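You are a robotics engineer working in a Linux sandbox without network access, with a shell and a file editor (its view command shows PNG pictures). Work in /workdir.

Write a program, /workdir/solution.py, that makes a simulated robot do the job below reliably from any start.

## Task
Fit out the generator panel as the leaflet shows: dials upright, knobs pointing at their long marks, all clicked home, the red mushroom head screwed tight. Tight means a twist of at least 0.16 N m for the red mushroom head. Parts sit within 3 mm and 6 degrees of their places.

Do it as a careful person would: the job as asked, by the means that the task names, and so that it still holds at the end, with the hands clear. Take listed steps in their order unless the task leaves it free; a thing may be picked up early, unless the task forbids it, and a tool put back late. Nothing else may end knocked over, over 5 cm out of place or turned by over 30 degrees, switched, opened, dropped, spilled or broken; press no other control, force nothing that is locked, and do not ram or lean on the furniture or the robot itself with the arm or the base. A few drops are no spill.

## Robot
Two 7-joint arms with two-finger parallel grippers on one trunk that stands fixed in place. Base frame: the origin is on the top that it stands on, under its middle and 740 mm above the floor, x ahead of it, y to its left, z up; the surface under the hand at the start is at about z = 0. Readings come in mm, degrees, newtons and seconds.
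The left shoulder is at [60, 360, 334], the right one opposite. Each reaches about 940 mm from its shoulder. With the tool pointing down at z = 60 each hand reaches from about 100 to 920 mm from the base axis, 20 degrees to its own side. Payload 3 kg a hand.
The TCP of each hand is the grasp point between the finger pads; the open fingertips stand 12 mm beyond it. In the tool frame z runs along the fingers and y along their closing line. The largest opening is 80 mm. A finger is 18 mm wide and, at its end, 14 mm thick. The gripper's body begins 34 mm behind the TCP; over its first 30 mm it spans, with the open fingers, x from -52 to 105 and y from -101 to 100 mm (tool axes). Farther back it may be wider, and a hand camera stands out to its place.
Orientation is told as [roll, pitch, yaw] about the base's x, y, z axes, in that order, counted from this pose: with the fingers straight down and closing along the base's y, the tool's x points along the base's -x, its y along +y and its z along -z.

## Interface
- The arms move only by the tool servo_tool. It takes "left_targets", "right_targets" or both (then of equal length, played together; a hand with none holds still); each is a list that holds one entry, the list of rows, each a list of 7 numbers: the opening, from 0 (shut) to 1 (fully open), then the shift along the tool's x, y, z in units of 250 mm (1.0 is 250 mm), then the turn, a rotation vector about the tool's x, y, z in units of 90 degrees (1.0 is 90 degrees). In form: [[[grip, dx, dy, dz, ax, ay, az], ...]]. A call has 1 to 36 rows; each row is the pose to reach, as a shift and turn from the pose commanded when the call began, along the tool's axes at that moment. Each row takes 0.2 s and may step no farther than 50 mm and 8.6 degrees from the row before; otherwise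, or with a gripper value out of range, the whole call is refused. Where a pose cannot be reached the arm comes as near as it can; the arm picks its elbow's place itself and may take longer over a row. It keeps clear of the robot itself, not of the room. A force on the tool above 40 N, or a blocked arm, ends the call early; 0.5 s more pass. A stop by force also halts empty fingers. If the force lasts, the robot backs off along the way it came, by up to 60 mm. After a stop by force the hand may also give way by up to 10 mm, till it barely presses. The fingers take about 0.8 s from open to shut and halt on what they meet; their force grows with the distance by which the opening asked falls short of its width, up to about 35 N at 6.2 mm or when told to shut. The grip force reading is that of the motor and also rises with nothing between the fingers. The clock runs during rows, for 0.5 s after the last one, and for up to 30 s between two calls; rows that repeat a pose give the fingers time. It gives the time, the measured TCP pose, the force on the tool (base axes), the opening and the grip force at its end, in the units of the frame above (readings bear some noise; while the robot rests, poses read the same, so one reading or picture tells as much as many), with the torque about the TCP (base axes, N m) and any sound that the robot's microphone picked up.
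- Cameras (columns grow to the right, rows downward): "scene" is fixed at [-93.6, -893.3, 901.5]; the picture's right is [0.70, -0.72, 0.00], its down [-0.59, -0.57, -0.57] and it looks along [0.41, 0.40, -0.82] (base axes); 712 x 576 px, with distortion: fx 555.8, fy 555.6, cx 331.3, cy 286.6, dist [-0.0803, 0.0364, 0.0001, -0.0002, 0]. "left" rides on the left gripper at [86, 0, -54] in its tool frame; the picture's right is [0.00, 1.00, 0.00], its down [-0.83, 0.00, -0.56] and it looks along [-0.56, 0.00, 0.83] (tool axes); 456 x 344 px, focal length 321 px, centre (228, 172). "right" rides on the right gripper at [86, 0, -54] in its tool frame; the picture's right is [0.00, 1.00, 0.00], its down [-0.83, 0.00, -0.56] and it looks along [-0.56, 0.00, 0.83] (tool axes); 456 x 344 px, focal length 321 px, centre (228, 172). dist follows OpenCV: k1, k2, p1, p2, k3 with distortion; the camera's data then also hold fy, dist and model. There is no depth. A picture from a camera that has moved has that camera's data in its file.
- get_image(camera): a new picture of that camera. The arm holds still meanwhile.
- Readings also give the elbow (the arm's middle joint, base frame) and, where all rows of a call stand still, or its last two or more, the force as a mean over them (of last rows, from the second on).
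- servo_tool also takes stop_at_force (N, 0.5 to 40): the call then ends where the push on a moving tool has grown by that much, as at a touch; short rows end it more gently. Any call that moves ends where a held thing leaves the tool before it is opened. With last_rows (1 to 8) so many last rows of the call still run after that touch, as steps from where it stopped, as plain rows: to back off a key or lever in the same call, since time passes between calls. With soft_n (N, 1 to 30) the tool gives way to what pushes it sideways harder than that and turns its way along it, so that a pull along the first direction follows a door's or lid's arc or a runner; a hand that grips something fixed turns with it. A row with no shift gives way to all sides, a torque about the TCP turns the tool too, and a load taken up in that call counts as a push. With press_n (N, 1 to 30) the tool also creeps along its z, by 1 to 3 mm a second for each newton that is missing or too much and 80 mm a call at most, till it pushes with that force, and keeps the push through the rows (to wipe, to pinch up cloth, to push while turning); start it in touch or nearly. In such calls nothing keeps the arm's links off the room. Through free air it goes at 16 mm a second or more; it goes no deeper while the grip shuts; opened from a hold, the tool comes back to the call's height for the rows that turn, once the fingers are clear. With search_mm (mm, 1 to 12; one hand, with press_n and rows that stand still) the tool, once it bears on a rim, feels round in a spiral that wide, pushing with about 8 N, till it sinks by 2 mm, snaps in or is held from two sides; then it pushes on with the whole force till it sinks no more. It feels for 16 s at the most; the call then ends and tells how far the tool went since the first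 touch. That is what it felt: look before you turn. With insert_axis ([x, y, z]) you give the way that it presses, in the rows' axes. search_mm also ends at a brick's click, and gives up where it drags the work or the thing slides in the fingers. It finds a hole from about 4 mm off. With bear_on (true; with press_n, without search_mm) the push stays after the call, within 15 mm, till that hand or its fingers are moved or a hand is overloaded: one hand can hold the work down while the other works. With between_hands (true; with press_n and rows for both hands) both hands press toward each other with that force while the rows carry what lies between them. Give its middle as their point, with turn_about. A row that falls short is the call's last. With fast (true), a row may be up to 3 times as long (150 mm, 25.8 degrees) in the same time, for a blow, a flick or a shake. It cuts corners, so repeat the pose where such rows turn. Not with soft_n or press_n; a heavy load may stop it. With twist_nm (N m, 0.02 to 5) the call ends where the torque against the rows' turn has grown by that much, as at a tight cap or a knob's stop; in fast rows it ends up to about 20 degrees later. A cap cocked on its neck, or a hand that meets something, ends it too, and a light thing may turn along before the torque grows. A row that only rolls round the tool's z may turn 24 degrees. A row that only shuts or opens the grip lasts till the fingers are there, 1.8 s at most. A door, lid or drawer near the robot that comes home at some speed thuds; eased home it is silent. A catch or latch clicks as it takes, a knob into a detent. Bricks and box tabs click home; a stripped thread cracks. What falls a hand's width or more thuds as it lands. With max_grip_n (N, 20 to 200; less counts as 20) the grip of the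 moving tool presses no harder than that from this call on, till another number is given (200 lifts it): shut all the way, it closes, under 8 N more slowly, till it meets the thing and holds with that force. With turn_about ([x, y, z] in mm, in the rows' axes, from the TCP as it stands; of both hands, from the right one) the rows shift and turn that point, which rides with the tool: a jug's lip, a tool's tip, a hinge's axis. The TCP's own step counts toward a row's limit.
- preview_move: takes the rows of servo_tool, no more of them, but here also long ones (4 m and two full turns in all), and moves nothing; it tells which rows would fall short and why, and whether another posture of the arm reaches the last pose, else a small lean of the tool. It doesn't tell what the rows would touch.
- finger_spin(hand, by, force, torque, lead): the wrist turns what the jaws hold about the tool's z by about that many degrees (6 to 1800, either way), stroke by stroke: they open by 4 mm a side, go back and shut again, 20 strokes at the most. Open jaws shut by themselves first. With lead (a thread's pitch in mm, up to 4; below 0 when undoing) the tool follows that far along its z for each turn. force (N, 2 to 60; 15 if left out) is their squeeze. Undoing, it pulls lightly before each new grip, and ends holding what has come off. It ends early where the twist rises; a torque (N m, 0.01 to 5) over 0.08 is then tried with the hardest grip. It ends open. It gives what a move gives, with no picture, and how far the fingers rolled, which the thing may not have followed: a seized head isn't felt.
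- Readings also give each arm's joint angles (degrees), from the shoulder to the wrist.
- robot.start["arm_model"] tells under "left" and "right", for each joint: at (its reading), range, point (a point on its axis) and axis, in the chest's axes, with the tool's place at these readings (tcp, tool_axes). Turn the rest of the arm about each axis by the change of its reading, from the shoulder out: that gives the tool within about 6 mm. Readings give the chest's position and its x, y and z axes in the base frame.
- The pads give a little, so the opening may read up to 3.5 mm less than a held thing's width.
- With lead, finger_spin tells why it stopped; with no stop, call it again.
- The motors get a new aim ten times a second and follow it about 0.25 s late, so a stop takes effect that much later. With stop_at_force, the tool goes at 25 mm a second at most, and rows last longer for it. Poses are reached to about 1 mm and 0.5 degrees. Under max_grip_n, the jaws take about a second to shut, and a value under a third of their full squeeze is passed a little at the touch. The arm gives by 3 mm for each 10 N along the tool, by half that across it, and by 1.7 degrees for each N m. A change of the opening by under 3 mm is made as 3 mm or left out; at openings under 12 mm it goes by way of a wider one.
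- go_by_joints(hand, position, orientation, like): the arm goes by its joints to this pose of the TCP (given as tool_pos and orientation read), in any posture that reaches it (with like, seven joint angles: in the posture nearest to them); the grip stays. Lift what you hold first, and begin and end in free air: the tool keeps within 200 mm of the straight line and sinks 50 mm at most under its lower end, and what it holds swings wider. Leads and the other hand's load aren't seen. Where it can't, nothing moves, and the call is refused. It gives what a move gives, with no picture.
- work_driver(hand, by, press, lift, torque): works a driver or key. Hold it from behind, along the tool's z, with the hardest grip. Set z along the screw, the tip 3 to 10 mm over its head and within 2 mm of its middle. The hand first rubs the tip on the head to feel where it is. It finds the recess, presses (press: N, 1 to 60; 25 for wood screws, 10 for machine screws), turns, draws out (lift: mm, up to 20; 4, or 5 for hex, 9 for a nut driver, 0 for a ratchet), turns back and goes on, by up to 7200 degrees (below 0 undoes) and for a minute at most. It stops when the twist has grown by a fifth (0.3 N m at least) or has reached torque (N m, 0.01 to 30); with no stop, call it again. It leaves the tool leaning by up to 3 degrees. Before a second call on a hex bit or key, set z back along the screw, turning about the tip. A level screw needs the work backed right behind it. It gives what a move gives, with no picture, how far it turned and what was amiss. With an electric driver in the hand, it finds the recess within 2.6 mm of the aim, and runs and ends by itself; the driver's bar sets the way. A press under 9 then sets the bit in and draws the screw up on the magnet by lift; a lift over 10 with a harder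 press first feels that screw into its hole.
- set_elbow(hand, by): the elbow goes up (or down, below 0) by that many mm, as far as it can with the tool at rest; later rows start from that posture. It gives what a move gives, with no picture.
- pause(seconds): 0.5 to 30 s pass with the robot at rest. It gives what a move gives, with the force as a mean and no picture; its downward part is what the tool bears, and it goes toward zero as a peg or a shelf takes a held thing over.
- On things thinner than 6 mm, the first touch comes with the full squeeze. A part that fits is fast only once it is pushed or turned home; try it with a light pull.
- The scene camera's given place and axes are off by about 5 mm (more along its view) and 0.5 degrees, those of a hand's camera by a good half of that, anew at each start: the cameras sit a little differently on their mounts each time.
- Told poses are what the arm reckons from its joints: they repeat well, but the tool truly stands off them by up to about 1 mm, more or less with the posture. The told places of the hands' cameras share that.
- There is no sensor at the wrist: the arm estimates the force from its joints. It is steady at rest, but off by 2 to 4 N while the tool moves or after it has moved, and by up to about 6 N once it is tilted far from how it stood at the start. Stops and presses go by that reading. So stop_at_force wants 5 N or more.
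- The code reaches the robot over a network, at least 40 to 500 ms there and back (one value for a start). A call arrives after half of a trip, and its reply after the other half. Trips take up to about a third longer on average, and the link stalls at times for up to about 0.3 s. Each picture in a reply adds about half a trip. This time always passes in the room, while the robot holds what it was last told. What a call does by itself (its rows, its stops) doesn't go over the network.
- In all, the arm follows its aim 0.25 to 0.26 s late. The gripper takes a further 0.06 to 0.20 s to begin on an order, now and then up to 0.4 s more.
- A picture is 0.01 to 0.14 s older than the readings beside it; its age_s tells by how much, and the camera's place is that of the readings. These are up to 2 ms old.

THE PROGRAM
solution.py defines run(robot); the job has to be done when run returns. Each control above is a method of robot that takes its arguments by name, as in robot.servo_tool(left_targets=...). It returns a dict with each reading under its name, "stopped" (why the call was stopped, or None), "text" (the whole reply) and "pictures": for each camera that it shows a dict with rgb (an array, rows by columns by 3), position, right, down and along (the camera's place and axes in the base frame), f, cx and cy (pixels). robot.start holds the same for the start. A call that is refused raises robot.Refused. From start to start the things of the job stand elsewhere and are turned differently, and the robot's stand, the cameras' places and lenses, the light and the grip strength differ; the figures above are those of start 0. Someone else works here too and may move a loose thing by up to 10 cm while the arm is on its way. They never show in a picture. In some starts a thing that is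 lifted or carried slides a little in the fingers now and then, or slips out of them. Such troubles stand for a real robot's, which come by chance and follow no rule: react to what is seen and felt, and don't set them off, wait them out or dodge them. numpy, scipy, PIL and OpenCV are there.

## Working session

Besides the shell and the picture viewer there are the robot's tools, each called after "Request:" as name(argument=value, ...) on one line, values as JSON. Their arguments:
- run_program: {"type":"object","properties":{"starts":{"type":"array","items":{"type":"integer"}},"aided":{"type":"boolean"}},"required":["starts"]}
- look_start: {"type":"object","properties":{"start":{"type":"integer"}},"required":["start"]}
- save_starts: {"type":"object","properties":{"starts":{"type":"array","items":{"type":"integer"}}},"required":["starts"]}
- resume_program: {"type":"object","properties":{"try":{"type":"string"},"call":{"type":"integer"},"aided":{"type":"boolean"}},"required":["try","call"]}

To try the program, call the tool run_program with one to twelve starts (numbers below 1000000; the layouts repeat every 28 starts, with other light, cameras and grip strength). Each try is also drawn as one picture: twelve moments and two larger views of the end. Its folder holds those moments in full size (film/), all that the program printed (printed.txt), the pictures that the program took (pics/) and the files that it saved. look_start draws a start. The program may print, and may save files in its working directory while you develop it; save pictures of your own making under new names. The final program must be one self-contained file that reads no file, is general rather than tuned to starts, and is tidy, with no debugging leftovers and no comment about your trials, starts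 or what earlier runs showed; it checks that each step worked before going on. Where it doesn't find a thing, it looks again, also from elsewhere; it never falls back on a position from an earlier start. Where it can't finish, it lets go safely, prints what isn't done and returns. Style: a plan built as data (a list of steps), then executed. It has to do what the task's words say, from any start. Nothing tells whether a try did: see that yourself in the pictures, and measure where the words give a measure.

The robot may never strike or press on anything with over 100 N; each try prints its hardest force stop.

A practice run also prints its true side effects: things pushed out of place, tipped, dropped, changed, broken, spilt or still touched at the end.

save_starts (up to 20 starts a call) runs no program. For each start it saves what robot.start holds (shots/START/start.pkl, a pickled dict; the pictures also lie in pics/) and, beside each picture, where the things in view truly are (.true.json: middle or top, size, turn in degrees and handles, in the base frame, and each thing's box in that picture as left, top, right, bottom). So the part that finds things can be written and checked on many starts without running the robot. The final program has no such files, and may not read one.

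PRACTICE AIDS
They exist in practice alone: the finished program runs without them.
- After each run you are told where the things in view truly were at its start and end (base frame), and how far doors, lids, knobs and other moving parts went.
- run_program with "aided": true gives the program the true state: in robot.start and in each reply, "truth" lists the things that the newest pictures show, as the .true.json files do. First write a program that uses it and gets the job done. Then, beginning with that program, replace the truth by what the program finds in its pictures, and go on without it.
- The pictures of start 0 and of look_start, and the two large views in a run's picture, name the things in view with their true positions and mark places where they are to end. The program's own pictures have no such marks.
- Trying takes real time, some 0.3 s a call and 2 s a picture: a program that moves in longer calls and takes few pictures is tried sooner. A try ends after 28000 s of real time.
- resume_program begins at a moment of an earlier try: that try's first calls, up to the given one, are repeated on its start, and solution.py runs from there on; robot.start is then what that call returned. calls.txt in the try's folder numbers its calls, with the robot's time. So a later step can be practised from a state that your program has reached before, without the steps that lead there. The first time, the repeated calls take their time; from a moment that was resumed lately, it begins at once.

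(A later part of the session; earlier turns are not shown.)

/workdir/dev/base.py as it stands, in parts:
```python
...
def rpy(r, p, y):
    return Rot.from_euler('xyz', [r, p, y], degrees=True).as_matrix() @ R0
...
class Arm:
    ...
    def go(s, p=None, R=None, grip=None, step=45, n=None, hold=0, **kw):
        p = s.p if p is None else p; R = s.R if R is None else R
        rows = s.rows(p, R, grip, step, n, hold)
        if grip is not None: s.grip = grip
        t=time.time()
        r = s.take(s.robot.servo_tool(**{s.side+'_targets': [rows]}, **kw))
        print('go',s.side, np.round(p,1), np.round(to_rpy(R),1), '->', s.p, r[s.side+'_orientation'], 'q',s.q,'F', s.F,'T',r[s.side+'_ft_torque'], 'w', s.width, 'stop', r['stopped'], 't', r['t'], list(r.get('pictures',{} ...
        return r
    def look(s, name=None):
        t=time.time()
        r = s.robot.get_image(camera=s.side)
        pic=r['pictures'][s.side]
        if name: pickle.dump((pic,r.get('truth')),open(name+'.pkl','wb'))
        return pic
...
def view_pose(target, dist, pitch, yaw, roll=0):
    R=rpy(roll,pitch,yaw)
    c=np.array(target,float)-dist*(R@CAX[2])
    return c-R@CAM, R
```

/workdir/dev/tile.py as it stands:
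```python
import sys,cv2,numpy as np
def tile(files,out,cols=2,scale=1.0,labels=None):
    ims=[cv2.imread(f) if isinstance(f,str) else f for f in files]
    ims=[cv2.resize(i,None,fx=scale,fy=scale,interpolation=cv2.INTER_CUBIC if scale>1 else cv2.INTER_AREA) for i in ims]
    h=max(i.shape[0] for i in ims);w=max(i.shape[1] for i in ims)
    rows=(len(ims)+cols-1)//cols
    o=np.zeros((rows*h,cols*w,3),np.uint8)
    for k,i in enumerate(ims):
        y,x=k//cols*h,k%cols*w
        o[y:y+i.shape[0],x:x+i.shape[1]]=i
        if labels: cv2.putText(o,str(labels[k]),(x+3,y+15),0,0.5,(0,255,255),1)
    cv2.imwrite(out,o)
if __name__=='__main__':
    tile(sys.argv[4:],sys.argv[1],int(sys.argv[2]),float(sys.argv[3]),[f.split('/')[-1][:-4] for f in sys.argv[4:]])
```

Request:
run_program(starts=[1], aided=true)

```text
start 1: the program ran to its end; ended at 23 s after 25 calls; force stops 0; side effects: none; picture: runs/004_start1/film.png
truly, at the start (base frame, mm): yellow stop collar middle [423.0, -148.0, 5.0], turned -76.0 degrees; black panel meter middle [188.0, -56.0, 21.0], turned -83.0 degrees; grey panel meter middle [455.0, -31.0, 21.0], turned -86.0 degrees; white panel meter middle [292.0, -60.0, 21.0], turned -76.0 degrees; white pilot lamp middle [368.0, -622.0, 19.0], turned -105.0 degrees; yellow pilot lamp middle [176.0, -455.0, 19.0], turned -76.0 degrees; green pilot lamp middle [243.0, -592.0, 19.0], turned -77.0 degrees; blue pilot lamp middle [418.0, -582.0, 19.0], turned -104.0 degrees; red pilot lamp middle [300.0, -643.0, 19.0], turned -91.0 degrees; square green pushbutton middle [346.0, -571.0, 19.0], turned -105.0 degrees; square red pushbutton middle [421.0, -652.0, 19.0], turned -76.0 degrees; square black pushbutton middle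 [178.0, -509.0, 19.0], turned -53.0 degrees; black pointer knob middle [168.0, -144.0, 10.0], turned -125.0 degrees; blue pointer knob middle [116.0, -229.0, 10.0], turned -65.0 degrees; red mushroom head middle [358.0, -106.0, 13.0], turned -89.0 degrees; leaflet middle [584.0, -394.0, 133.0], turned -89.0 degrees
truly, at the end (base frame, mm): yellow stop collar middle [423.0, -148.0, 5.0], turned -76.0 degrees; black panel meter middle [188.0, -56.0, 21.0], turned -83.0 degrees; grey panel meter middle [455.0, -31.0, 21.0], turned -86.0 degrees; white panel meter middle [292.0, -60.0, 21.0], turned -76.0 degrees; white pilot lamp middle [368.0, -622.0, 19.0], turned -105.0 degrees; yellow pilot lamp middle [176.0, -455.0, 19.0], turned -76.0 degrees; green pilot lamp middle [243.0, -592.0, 19.0], turned -77.0 degrees; blue pilot lamp middle [418.0, -582.0, 19.0], turned -104.0 degrees; red pilot lamp middle [300.0, -643.0, 19.0], turned -91.0 degrees; square green pushbutton middle [346.0, -571.0, 19.0], turned -105.0 degrees; square red pushbutton middle [421.0, -652.0, 19.0], turned -76.0 degrees; square black pushbutton middle [178.0, -509.0, 19.0], turned -53.0 degrees; black pointer knob middle [168.0, -144.0, 10.0], turned -125.0 degrees; blue pointer knob middle [116.0, -229.0, 10.0], turned -65.0 degrees; red mushroom head middle [358.0, -106.0, 13.0], turned -89.0 degrees; leaflet middle [584.0, -394.0, 133.0], turned -89.0 degrees
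0.0, -15.0, -0.2] q [-16.4, -11.5, 23.6, 141.9, 4.8, 33.9, 4.0] F [-1.4  0.2 -0.9] T [-0.08, -0.05, 0.09] w 80.0 stop None t 2.7 [] real 2.0
go right [ 559.5 -400.   290.7] [  0. -15.   0.] -> [ 559.3 -400.2  290.7] [0.2, -15.2, -0.1] q [-19.1, -11.5, 14.4, 142.5, 7.7, 33.7, -10.5] F [-0.8  0.9 -1.7] T [-0.11, 0.28, -0.17] w 80.0 stop None t 4.2 [] real 1.4
go right [ 559.5 -500.   290.7] [  0. -15.   0.] -> [ 559.9 -500.2  290.1] [0.3, -15.1, -0.1] q [-22.8, -7.9, 6.4, 138.8, 9.3, 34.9, -23.3] F [ 0.  -0.2  0. ] T [0.14, 0.28, -0.09] w 80.0 stop None t 5.8 [] real 1.5
go right [ 493.5 -500.   180.7] [  0. -15.   0.] -> [ 492.9 -500.5  180.7] [-0.3, -14.8, 0.0] q [-21.2, -4.0, 4.3, 154.4, 15.8, 15.9, -31.6] F [-1.   1.   0.2] T [0.0, 0.3, -0.02] w 80.0 stop None t 7.4 [] real 1.4
go right [ 493.5 -400.   180.7] [  0. -15.   0.] -> [ 493.1 -399.9  181.1] [-0.1, -15.0, 0.1] q [-16.8, -7.3, 13.1, 158.8, 10.8, 13.6, -13.8] F [-1.7 -0.4 -0.6] T [0.14, 0.0, 0.01] w 80.0 stop None t 8.9 [] real 1.5
go right [ 493.5 -300.   180.7] [  0. -15.   0.] -> [ 494.  -299.4  181. ] [-0.1, -14.9, 0.0] q [-15.2, -7.3, 24.5, 158.3, 2.1, 13.6, 7.5] F [-1.8 -0.2 -0.9] T [0.15, -0.1, 0.12] w 80.0 stop None t 10.5 [] real 1.4
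go right [ 349.4 -340.   339.2] [ 0. 30.  0.] -> [ 349.3 -341.   338.9] [0.4, 29.4, 0.1] q [-16.4, -27.8, 17.0, 142.0, 6.6, 94.4, -4.5] F [ 1.1  0.3 -1.8] T [0.14, 0.26, -0.08] w 80.0 stop None t 12.7 [] real 2.4
go right [ 402.7 -270.   159.7] [ 0. 30.  0.] -> [ 401.1 -270.1  158.7] [-0.3, 31.0, 0.0] q [-12.8, 1.9, 24.7, 143.1, 5.6, 65.7, 8.4] F [-0.4  0.5 -1.2] T [-0.08, 0.07, 0.34] w 80.0 stop None t 14.6 [] real 1.8
go right [ 402.7 -400.   159.7] [ 0. 30.  0.] -> [ 402.1 -400.5  159.6] [0.4, 29.5, 0.2] q [-20.8, -0.1, 15.3, 145.1, -2.7, 64.5, -3.9] F [-0.3  1.2 -2.4] T [-0.02, 0.45, 0.15] w 80.0 stop None t 16.2 [] real 1.5
go right [ 322.7 -400.   159.7] [ 0. 30.  0.] -> [ 324.3 -399.9  160.7] [-0.3, 30.0, 0.0] q [-20.2, -12.5, 14.3, 159.0, -0.8, 62.9, -6.5] F [ 0.3  0.6 -3.2] T [0.06, 0.3, -0.15] w 80.0 stop None t 18.3 [] real 1.8
go right [ 322.7 -270.   159.7] [ 0. 30.  0.] -> [ 322.8 -269.9  159.4] [-0.3, 29.9, -0.3] q [-10.6, -11.7, 26.3, 157.5, 13.4, 63.2, 4.8] F [ 0.   0.  -1.8] T [0.02, 0.07, -0.15] w 80.0 stop None t 19.8 [] real 1.4
go right [ 287.2 -340.   244. ] [0. 0. 0.] -> [ 287.4 -338.5  240.6] [0.3, 0.9, -0.1] q [-44.7, -87.7, 55.2, 173.8, 54.8, 92.1, -39.6] F [ 0.  -0.6 -0.4] T [0.13, 0.19, -0.06] w 80.0 stop None t 22.7 [] real 3.8
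```

```bash
cd /workdir; ls -R runs/004_start1 | head -80; head -c 6000 runs/004_start1/printed.txt | tail -c 2800; cat runs/004_start1/calls.txt | head -10; cd runs/004_start1; python3 ../../dev/tile.py ../../view/a.png 3 1.4 $(ls pics/*right.png | sed -n 2,7p);  python3 ../../dev/tile.py ../../view/b.png 3 1.4 $(ls pics/*right.png | sed -n 8,13p)
```

```text
runs/004_start1:
calls.txt
film
film.png
leaf0.pkl
leaf1.pkl
leaf2.pkl
leaf3.pkl
leaf4.pkl
leaf5.pkl
panel0.pkl
panel1.pkl
panel2.pkl
panel3.pkl
panel4.pkl
panel9.pkl
pics
printed.txt
solution.py

runs/004_start1/film:
00_0s.png
01_0s.png
02_6s.png
03_6s.png
04_6s.png
05_13s.png
06_13s.png
07_18s.png
08_18s.png
09_18s.png
10_23s.png
11_23s.png

runs/004_start1/pics:
000_left.json
000_left.png
000_right.json
000_right.png
000_scene.json
000_scene.png
003_right.json
003_right.png
005_right.json
005_right.png
008_right.json
008_right.png
010_right.json
010_right.png
012_right.json
012_right.png
014_right.json
014_right.png
017_right.json
017_right.png
019_right.json
019_right.png
021_right.json
021_right.png
024_right.json
024_right.png
026_right.json
026_right.png
028_right.json
028_right.png
1, 334.0]
chest axes: [[1.0, 0.0, 0.0], [0.0, 1.0, 0.0], [0.0, 0.0, 1.0]]
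dict_keys(['stopped', 'text', 't', 'left_tool_pos', 'left_orientation', 'left_contact_force', 'left_ft_torque', 'left_gripper_width', 'left_gripper_force', 'left_joint angles', 'left_elbow', 'right_tool_pos', 'right_orientation', 'right_contact_force', 'right_ft_torque', 'right_gripper_width', 'right_gripper_force', 'right_joint angles', 'right_elbow', "right joints allow a turn about the tool's z of", 'chest position', 'chest axes', 'truth', 'pictures'])
go right [ 559.5 -300.   290.7] [  0. -15.   0.] -> [ 560.4 -300.4  290.5] [0.0, -15.0, -0.2] q [-16.4, -11.5, 23.6, 141.9, 4.8, 33.9, 4.0] F [-1.4  0.2 -0.9] T [-0.08, -0.05, 0.09] w 80.0 stop None t 2.7 [] real 2.0
go right [ 559.5 -400.   290.7] [  0. -15.   0.] -> [ 559.3 -400.2  290.7] [0.2, -15.2, -0.1] q [-19.1, -11.5, 14.4, 142.5, 7.7, 33.7, -10.5] F [-0.8  0.9 -1.7] T [-0.11, 0.28, -0.17] w 80.0 stop None t 4.2 [] real 1.4
go right [ 559.5 -500.   290.7] [  0. -15.   0.] -> [ 559.9 -500.2  290.1] [0.3, -15.1, -0.1] q [-22.8, -7.9, 6.4, 138.8, 9.3, 34.9, -23.3] F [ 0.  -0.2  0. ] T [0.14, 0.28, -0.09] w 80.0 stop None t 5.8 [] real 1.5
go right [ 493.5 -500.   180.7] [  0. -15.   0.] -> [ 492.9 -500.5  180.7] [-0.3, -14.8, 0.0] q [-21.2, -4.0, 4.3, 154.4, 15.8, 15.9, -31.6] F [-1.   1.   0.2] T [0.0, 0.3, -0.02] w 80.0 stop None t 7.4 [] real 1.4
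go right [ 493.5 -400.   180.7] [  0. -15.   0.] -> [ 493.1 -399.9  181.1] [-0.1, -15.0, 0.1] q [-16.8, -7.3, 13.1, 158.8, 10.8, 13.6, -13.8] F [-1.7 -0.4 -0.6] T [0.14, 0.0, 0.01] w 80.0 stop None t 8.9 [] real 1.5
go right [ 493.5 -300.   180.7] [  0. -15.   0.] -> [ 494.  -299.4  181. ] [-0.1, -14.9, 0.0] q [-15.2, -7.3, 24.5, 158.3, 2.1, 13.6, 7.5] F [-1.8 -0.2 -0.9] T [0.15, -0.1, 0.12] w 80.0 stop None t 10.5 [] real 1.4
go right [ 349.4 -340.   339.2] [ 0. 30.  0.] -> [ 349.3 -341.   338.9] [0.4, 29.4, 0.1] q [-16.4, -27.8, 17.0, 142.0, 6.6, 94.4, -4.5] F [ 1.1  0.3 -1.8] T [0.14, 0.26, -0.08] w 80.0 stop None t 12.7 [] real 2.4
go right [ 402.7 -270.   159.7] [ 0. 30.  0.] -> [ 401.1 -270.1  158.7] [-0.3, 31.0, 0.0] q [-12.8, 1.9, 24.7, 143.1, 5.6, 65.7, 8.4] F [-0.4  0.5 -1.2] T [-0.08, 0.07, 0.34] w 80.0 stop None t 14.6 [] real 1.8
go right [ 402.7 -400.   159.7] [ 0. 30.  0.] -> [ 402.1 -400.5  159.6] [0.4, 29.5, 0.2] q [-20.8, -0.1, 15.3, 145.1, -2.7, 64.5, -3.9] F [-0.3  1.2 -2.4] T [-0.02, 0.45, 0.15] w 80.0 stop None t 16.2 [] real 1.5
go right [ 322.7 -400.   159.7] [ 0. 30.  0.] -> [ 324.3 -399.9  160.7] [-0.3, 30.0, 0.0] q [-20.2, -12.5, 14.3, 159.0, -0.8, 62.9, -6.5] F [ 0.3  0.6 -3.2] T [0.06, 0.3, -0.15] w 80.0 stop None t 18.3 [] real 1.8
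go right [ 322.7 -270.   159.7] [ 0. 30.  0.] -> [ 322.8 -269.9  159.4] [-0.3, 29.9, -0.3] q [-10.6, -11.7, 26.3, 1571 1.0 s servo_tool
2 2.7 s servo_tool
3 2.9 s get_image
4 4.2 s servo_tool
5 4.4 s get_image
6 5.8 s servo_tool
7 5.9 s get_image
8 7.4 s servo_tool
9 7.6 s get_image
10 8.9 s servo_tool
```

View /workdir/view/a.png

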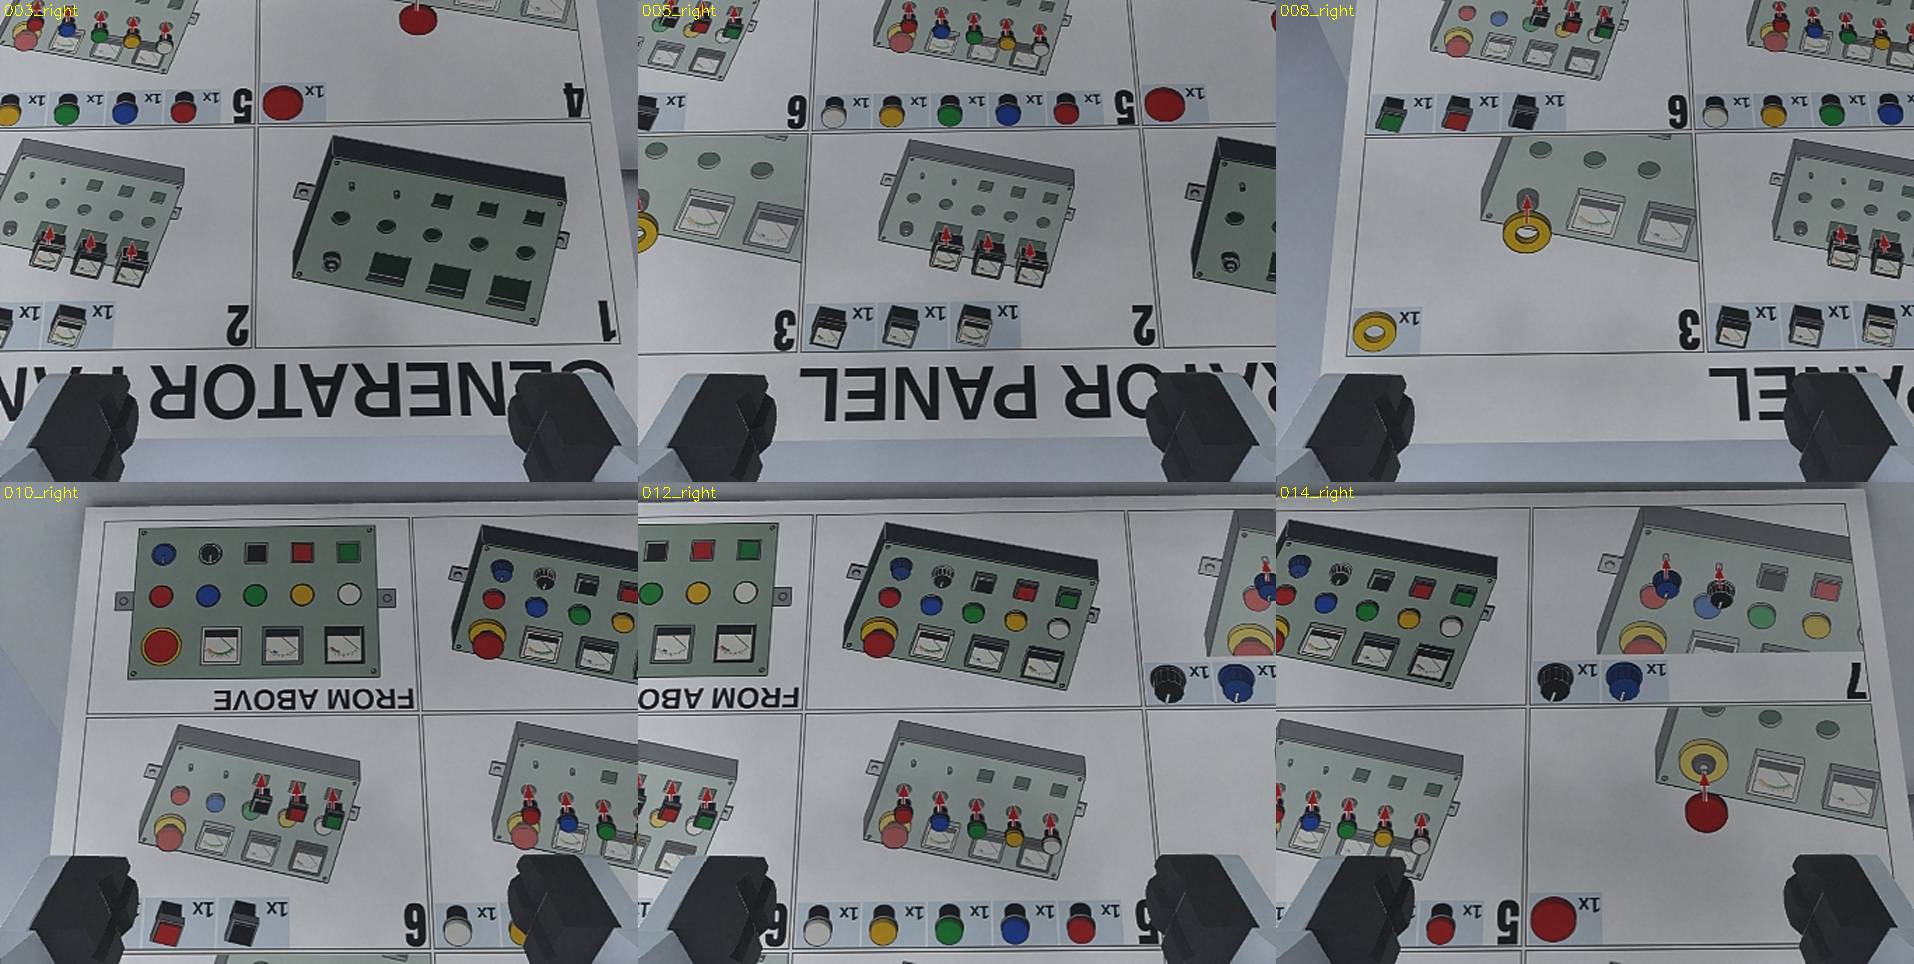

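View /workdir/view/b.png

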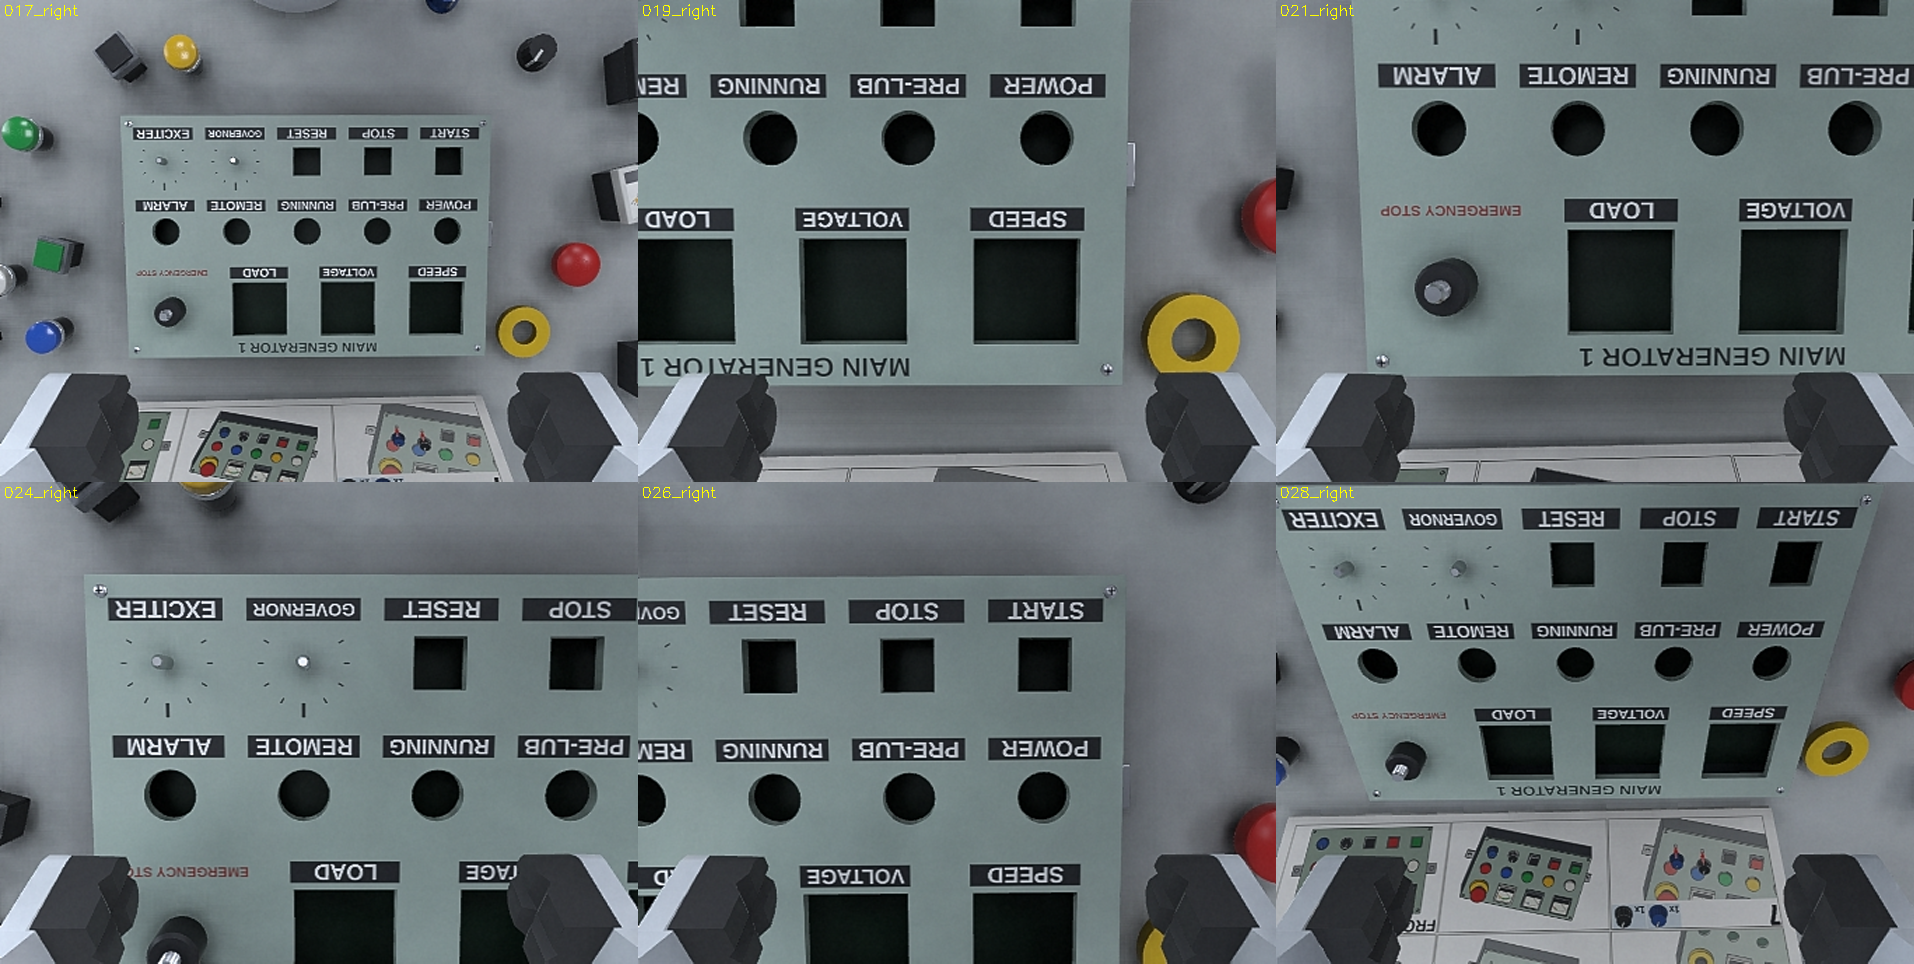

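```bash
cd /workdir; cat > dev/cam.py <<'E'
import numpy as np, cv2, pickle
def axes(pic): return np.array([pic['right'],pic['down'],pic['along']],float)
def proj(pic,P):
    c=(np.asarray(P,float)-pic['position'])@axes(pic).T
    return np.stack([pic['cx']+pic['f']*c[...,0]/c[...,2],pic['cy']+pic['f']*c[...,1]/c[...,2]],-1)
def hit(pic,uv,z):
    uv=np.asarray(uv,float)
    d=np.stack([(uv[...,0]-pic['cx'])/pic['f'],(uv[...,1]-pic['cy'])/pic['f'],np.ones(uv.shape[:-1])],-1)@axes(pic)
    return pic['position']+d*((z-pic['position'][2])/d[...,2])[...,None]
def ortho(pic,x0,x1,y0,y1,z,s=4):
    xs=np.arange(x1,x0,-1/s);ys=np.arange(y1,y0,-1/s)
    X,Y=np.meshgrid(xs,ys,indexing='ij')
    uv=(proj(pic,np.stack([X,Y,np.full_like(X,z)],-1))-0.5).astype(np.float32)
    return cv2.remap(pic['rgb'],uv[...,0],uv[...,1],cv2.INTER_CUBIC)
E
cd dev; python3 - <<'E'
from cam import *
P=[pickle.load(open(f'../runs/004_start1/panel{k}.pkl','rb'))[0] for k in (0,1,2,3,4,9)]
print(P[1].keys(), P[1]['position'])
for z in range(36,62,2):
    o=[cv2.cvtColor(ortho(p,240,440,-500,-180,z,2),cv2.COLOR_RGB2GRAY).astype(np.float32) for p in P]
    out=[]
    for a,b in((1,2),(1,4),(0,1),(1,5)):
        m=(o[a]>0)&(o[b]>0)
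        out.append(np.corrcoef(o[a][m],o[b][m])[0,1])
    print(z,np.round(out,3))
L=pickle.load(open(f'../runs/004_start1/leaf3.pkl','rb'))[0]
cv2.imwrite('../view/a.png',cv2.resize(L['rgb'][20:170,70:300][::-1,::-1,::-1],None,fx=6,fy=6,interpolation=cv2.INTER_CUBIC))
E
grep -n "joints allow" -r ../runs/004_start1/printed.txt | cut -c1-200
```

```text
dict_keys(['position', 'right', 'down', 'along', 'f', 'cx', 'cy', 'age_s', 'rgb']) [ 354.8 -270.3  248.5]
36 [0.359 0.494 0.551 0.42 ]
38 [0.38  0.496 0.572 0.464]
40 [0.422 0.491 0.594 0.501]
42 [0.462 0.518 0.621 0.535]
44 [0.504 0.549 0.658 0.569]
46 [0.55  0.55  0.691 0.615]
48 [0.61  0.562 0.724 0.664]
50 [0.64  0.607 0.753 0.714]
52 [0.703 0.624 0.786 0.681]
54 [0.729 0.623 0.848 0.615]
56 [0.75  0.717 0.897 0.581]
58 [0.873 0.809 0.85  0.53 ]
60 [0.699 0.671 0.737 0.466]
20:right joints allow a turn about the tool's z of: [180.0, -260.0]
23:dict_keys(['stopped', 'text', 't', 'left_tool_pos', 'left_orientation', 'left_contact_force', 'left_ft_torque', 'left_gripper_width', 'left_gripper_force', 'left_joint angles', 'left_elbow', 'right
```

View /workdir/view/a.png

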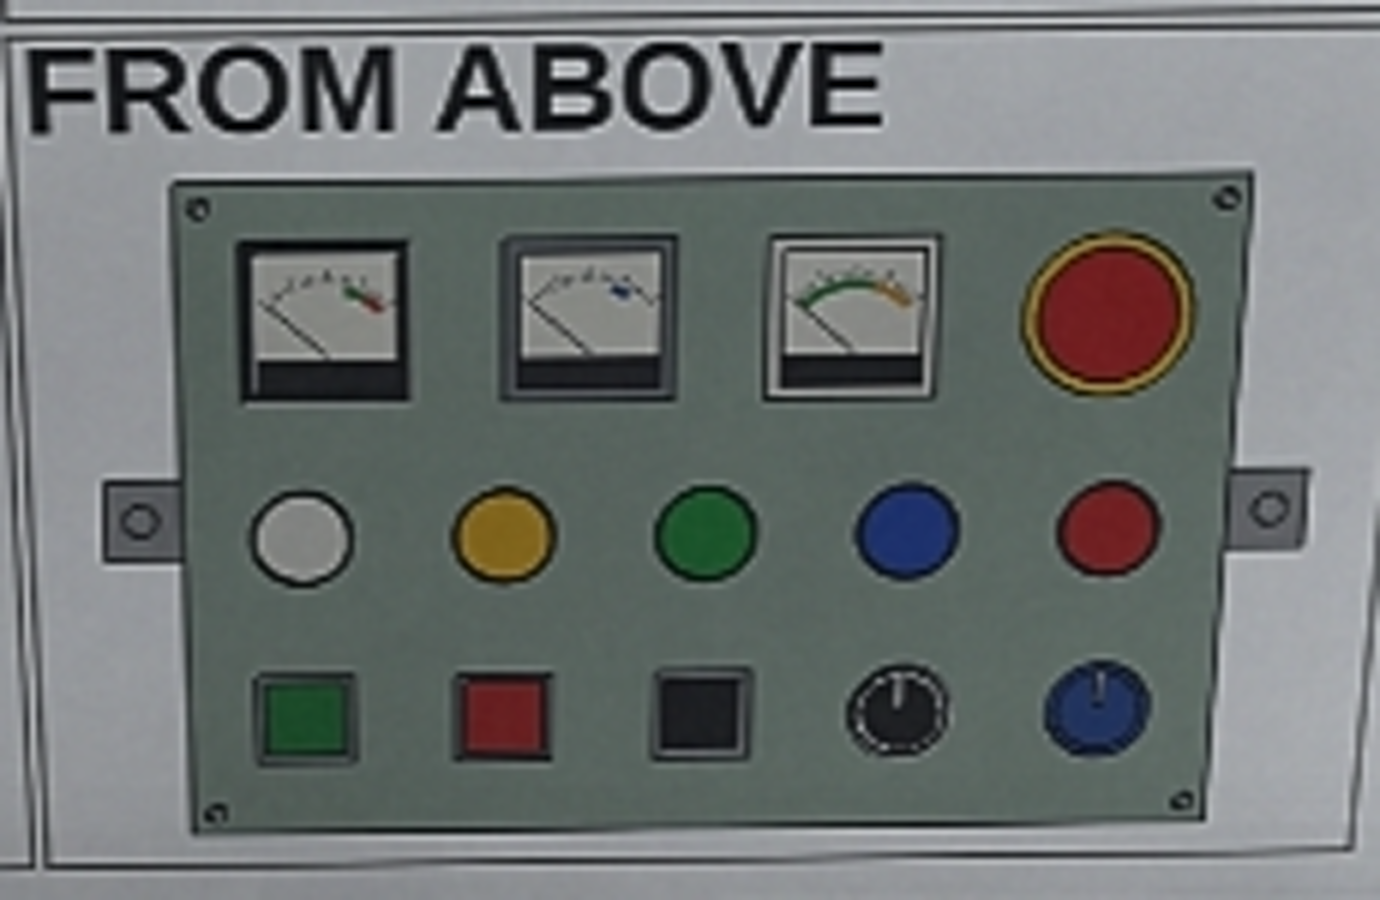

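```bash
cd /workdir; cat dev/base.py > solution.py; cat >> solution.py <<'E'
def run(robot):
    a=Arm(robot,'right')
    T={t['name']:t for t in robot.start['truth']}
    a.go([400,-400,330],rpy(0,0,0))
    k=0
    for (x,y,d,pitch,yaw) in [(340,-340,300,30,0),(340,-340,300,30,45),(340,-340,280,20,90),(340,-340,300,34,-45),(340,-340,280,20,-90),(340,-340,220,10,0),(340,-340,250,45,0)]:
        p,R=view_pose([x,y,58],d,pitch,yaw)
        a.go(p,R,hold=2); a.look('cal%d'%k); k+=1
    a.go([350,-340,250],rpy(0,0,0))
    for name,c,views in [('stud',[395,-446,70],[(120,0,0),(120,-10,-90)]),('shaft',[281,-420,62],[(130,20,0),(130,0,-90)]),
          ('green',[346,-571,25],[(140,25,0),(140,-10,-60)]),('redlamp',[300,-643,25],[(140,25,0),(130,-15,-60)]),
          ('meter',[292,-60,30],[(160,25,20),(150,-10,60)]),('mush',[358,-106,15],[(160,25,20),(140,-15,90)]),('knob',[168,-144,12],[(140,25,60),(130,-15,100)])]:
        for j,(d,pitch,yaw) in enumerate(views):
            p,R=view_pose(c,d,pitch,yaw)
            if j==0: a.go([a.p[0],a.p[1],200]); a.go([p[0],p[1],200],R)
            else: a.go([p[0],p[1],max(p[2],a.p[2])+40],R)
            a.go(p,R,hold=1); a.look('%s%d'%(name,j))
    a.go([a.p[0],a.p[1],200])
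E
python3 - <<'E'
import sys; sys.path.insert(0,'dev')
from base import *
from cam import *
for c,v in [([395,-446,70],[(120,0,0),(120,-10,-90)]),([281,-420,62],[(130,20,0),(130,0,-90)]),([346,-571,25],[(140,25,0),(140,-10,-60)]),([300,-643,25],[(140,25,0),(130,-15,-60)]),([292,-60,30],[(160,25,20),(150,-10,60)]),([358,-106,15],[(160,25,20),(140,-15,90)]),([168,-144,12],[(140,25,60),(130,-15,100)])]:
    for d,p,y in v: print(view_pose(c,d,p,y)[0].round())
P=pickle.load(open(f'runs/004_start1/panel0.pkl','rb'))[0]
print(hit(P,[[171/1.4,312/1.4],[162/1.4,160/1.4]],58))
E
```

```text
[ 413. -446.  115.]
[ 395. -456.  118.]
[ 311. -420.  108.]
[ 281. -433.  115.]
[ 379. -571.   78.]
[ 344. -568.   87.]
[ 333. -643.   78.]
[ 299. -642.   80.]
[320. -50. 103.]
[287. -69.  99.]
[386. -96.  88.]
[ 358. -115.   77.]
[ 184. -116.   65.]
[ 168. -145.   67.]
[[ 390.09754514 -464.0093607    58.        ]
 [ 264.61774666 -468.13290932   58.        ]]
```

```bash
cd /workdir; sed -i 's/\[395,-446,70\]/[390,-464,70]/; s/\[281,-420,62\]/[265,-440,62]/; s/(120,0,0),(120,-10,-90)/(135,0,0),(135,-10,-90)/' solution.py
```

```text
(no output)
```

Request:
run_program(starts=[1], aided=true)

```text
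start 1: the program ran to its end; ended at 94 s after 66 calls; force stops 0; side effects: none; picture: runs/005_start1/film.png
truly, at the start (base frame, mm): yellow stop collar middle [423.0, -148.0, 5.0], turned -76.0 degrees; black panel meter middle [188.0, -56.0, 21.0], turned -83.0 degrees; grey panel meter middle [455.0, -31.0, 21.0], turned -86.0 degrees; white panel meter middle [292.0, -60.0, 21.0], turned -76.0 degrees; white pilot lamp middle [368.0, -622.0, 19.0], turned -105.0 degrees; yellow pilot lamp middle [176.0, -455.0, 19.0], turned -76.0 degrees; green pilot lamp middle [243.0, -592.0, 19.0], turned -77.0 degrees; blue pilot lamp middle [418.0, -582.0, 19.0], turned -104.0 degrees; red pilot lamp middle [300.0, -643.0, 19.0], turned -91.0 degrees; square green pushbutton middle [346.0, -571.0, 19.0], turned -105.0 degrees; square red pushbutton middle [421.0, -652.0, 19.0], turned -76.0 degrees; square black pushbutton middle [178.0, -509.0, 19.0], turned -53.0 degrees; black pointer knob middle [168.0, -144.0, 10.0], turned -125.0 degrees; blue pointer knob middle [116.0, -229.0, 10.0], turned -65.0 degrees; red mushroom head middle [358.0, -106.0, 13.0], turned -89.0 degrees; leaflet middle [584.0, -394.0, 133.0], turned -89.0 degrees
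truly, at the end (base frame, mm): yellow stop collar middle [423.0, -148.0, 5.0], turned -76.0 degrees; black panel meter middle [188.0, -56.0, 21.0], turned -83.0 degrees; grey panel meter middle [455.0, -31.0, 21.0], turned -86.0 degrees; white panel meter middle [292.0, -60.0, 21.0], turned -76.0 degrees; white pilot lamp middle [368.0, -622.0, 19.0], turned -105.0 degrees; yellow pilot lamp middle [176.0, -455.0, 19.0], turned -76.0 degrees; green pilot lamp middle [243.0, -592.0, 19.0], turned -77.0 degrees; blue pilot lamp middle [418.0, -582.0, 19.0], turned -104.0 degrees; red pilot lamp middle [300.0, -643.0, 19.0], turned -91.0 degrees; square green pushbutton middle [346.0, -571.0, 19.0], turned -105.0 degrees; square red pushbutton middle [421.0, -652.0, 19.0], turned -76.0 degrees; square black pushbutton middle [178.0, -509.0, 19.0], turned -53.0 degrees; black pointer knob middle [168.0, -144.0, 10.0], turned -125.0 degrees; blue pointer knob middle [116.0, -229.0, 10.0], turned -65.0 degrees; red mushroom head middle [271.0, -127.0, 13.0], turned -95.0 degrees; teal caddy middle [333.0, 125.0, 14.0], turned -90.0 degrees
, -117.4, 165.2, -35.3, 3.3, 16.5] F [-1.   1.3 -0.5] T [0.03, -0.09, -0.05] w 80.0 stop None t 72.9 [] real 2.9
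go right [287.3 -69.  200. ] [  0.1 -10.   60. ] -> [287.  -69.4 200.1] [0.0, -10.0, 59.9] q [97.3, -32.1, -54.9, 164.0, -45.1, 33.7, 22.6] F [-1.1  0.4 -2.2] T [-0.08, 0.1, -0.03] w 80.0 stop None t 75.2 [] real 2.4
go right [385.7 -95.9 200. ] [ 0. 25. 20.] -> [323.8 -78.6 200.6] [2.8, 2.9, 45.3] q [104.6, -27.0, -62.2, 153.9, -29.4, 46.6, 22.5] F [-1.8  0.1 -1.5] T [-0.07, 0.24, -0.1] w 80.0 stop None t 76.5 [] real 2.4
go right [385.7 -95.9  87.6] [ 0. 25. 20.] -> [357.3 -88.4 139.7] [2.5, 15.2, 32.1] q [140.9, -15.2, -102.1, 145.2, -13.9, 47.5, 19.4] F [-1.6 -1.  -1. ] T [0.28, 0.08, 0.02] w 80.0 stop None t 77.8 [] real 1.6
go right [ 358.  -115.   179.7] [  0. -15.  90.] -> [ 358.3 -115.1  179.3] [-0.2, -15.3, 90.3] q [99.4, -35.6, -75.7, 161.2, -45.8, 29.3, -25.1] F [-0.2  1.3 -2.6] T [-0.03, 0.31, -0.09] w 80.0 stop None t 80.6 [] real 2.9
go right [ 358.  -115.    76.5] [  0. -15.  90.] -> [ 357.6 -115.1   76.9] [0.1, -14.7, 89.6] q [142.2, -25.4, -123.4, 157.4, -60.1, 7.8, -14.7] F [-1.6  0.1 -0.2] T [0.19, -0.07, -0.01] w 80.0 stop None t 82.1 [] real 2.5
go right [ 357.6 -115.1  200. ] [  0.1 -14.7  89.6] -> [ 357.6 -115.5  199.7] [0.1, -14.7, 89.6] q [97.1, -40.6, -71.7, 160.3, -46.5, 36.0, -22.8] F [-0.2  1.1 -2.1] T [0.0, 0.0, -0.2] w 80.0 stop None t 83.8 [] real 1.8
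go right [ 184.3 -115.7  200. ] [ 0. 25. 60.] -> [ 183.8 -115.9  200.4] [-0.4, 25.0, 59.8] q [106.2, -28.6, -45.9, 158.7, -18.0, 69.2, 19.1] F [ 0.3 -0.2 -0.8] T [0.31, 0.17, -0.18] w 80.0 stop None t 85.9 [] real 2.1
go right [ 184.3 -115.7   64.9] [ 0. 25. 60.] -> [ 184.  -115.7   64.2] [0.6, 25.0, 60.2] q [119.8, 8.7, -53.7, 160.8, 14.9, 40.1, -8.9] F [ 0.2 -1.  -1.3] T [0.06, 0.14, -0.05] w 80.0 stop None t 87.6 [] real 2.7
go right [ 168.2 -145.4  107. ] [  0. -15. 100.] -> [ 174.6 -134.1   92. ] [3.4, -0.8, 86.1] q [2.2, -61.6, 91.2, 173.6, 89.5, 64.8, -77.5] F [-0.9 -0.1 -1.6] T [0.04, -0.03, -0.07] w 80.0 stop None t 92.4 [] real 4.4
go right [ 168.2 -145.4   67. ] [  0. -15. 100.] -> [ 174.8 -133.1   90.8] [3.3, -1.7, 87.0] q [2.1, -59.4, 91.0, 173.8, 90.0, 62.5, -78.9] F [-0.2  1.  -1.9] T [0.07, 0.03, 0.05] w 80.0 stop None t 93.3 [] real 1.8
go right [ 174.8 -133.1  200. ] [ 3.3 -1.7 87. ] -> [ 174.9 -132.4   96. ] [3.3, -1.6, 87.0] q [2.9, -64.3, 90.7, 173.9, 90.3, 67.3, -78.4] F [-0.1  0.9 -2.7] T [0.1, 0.23, -0.04] w 80.0 stop None t 94.4 [] real 1.4
```

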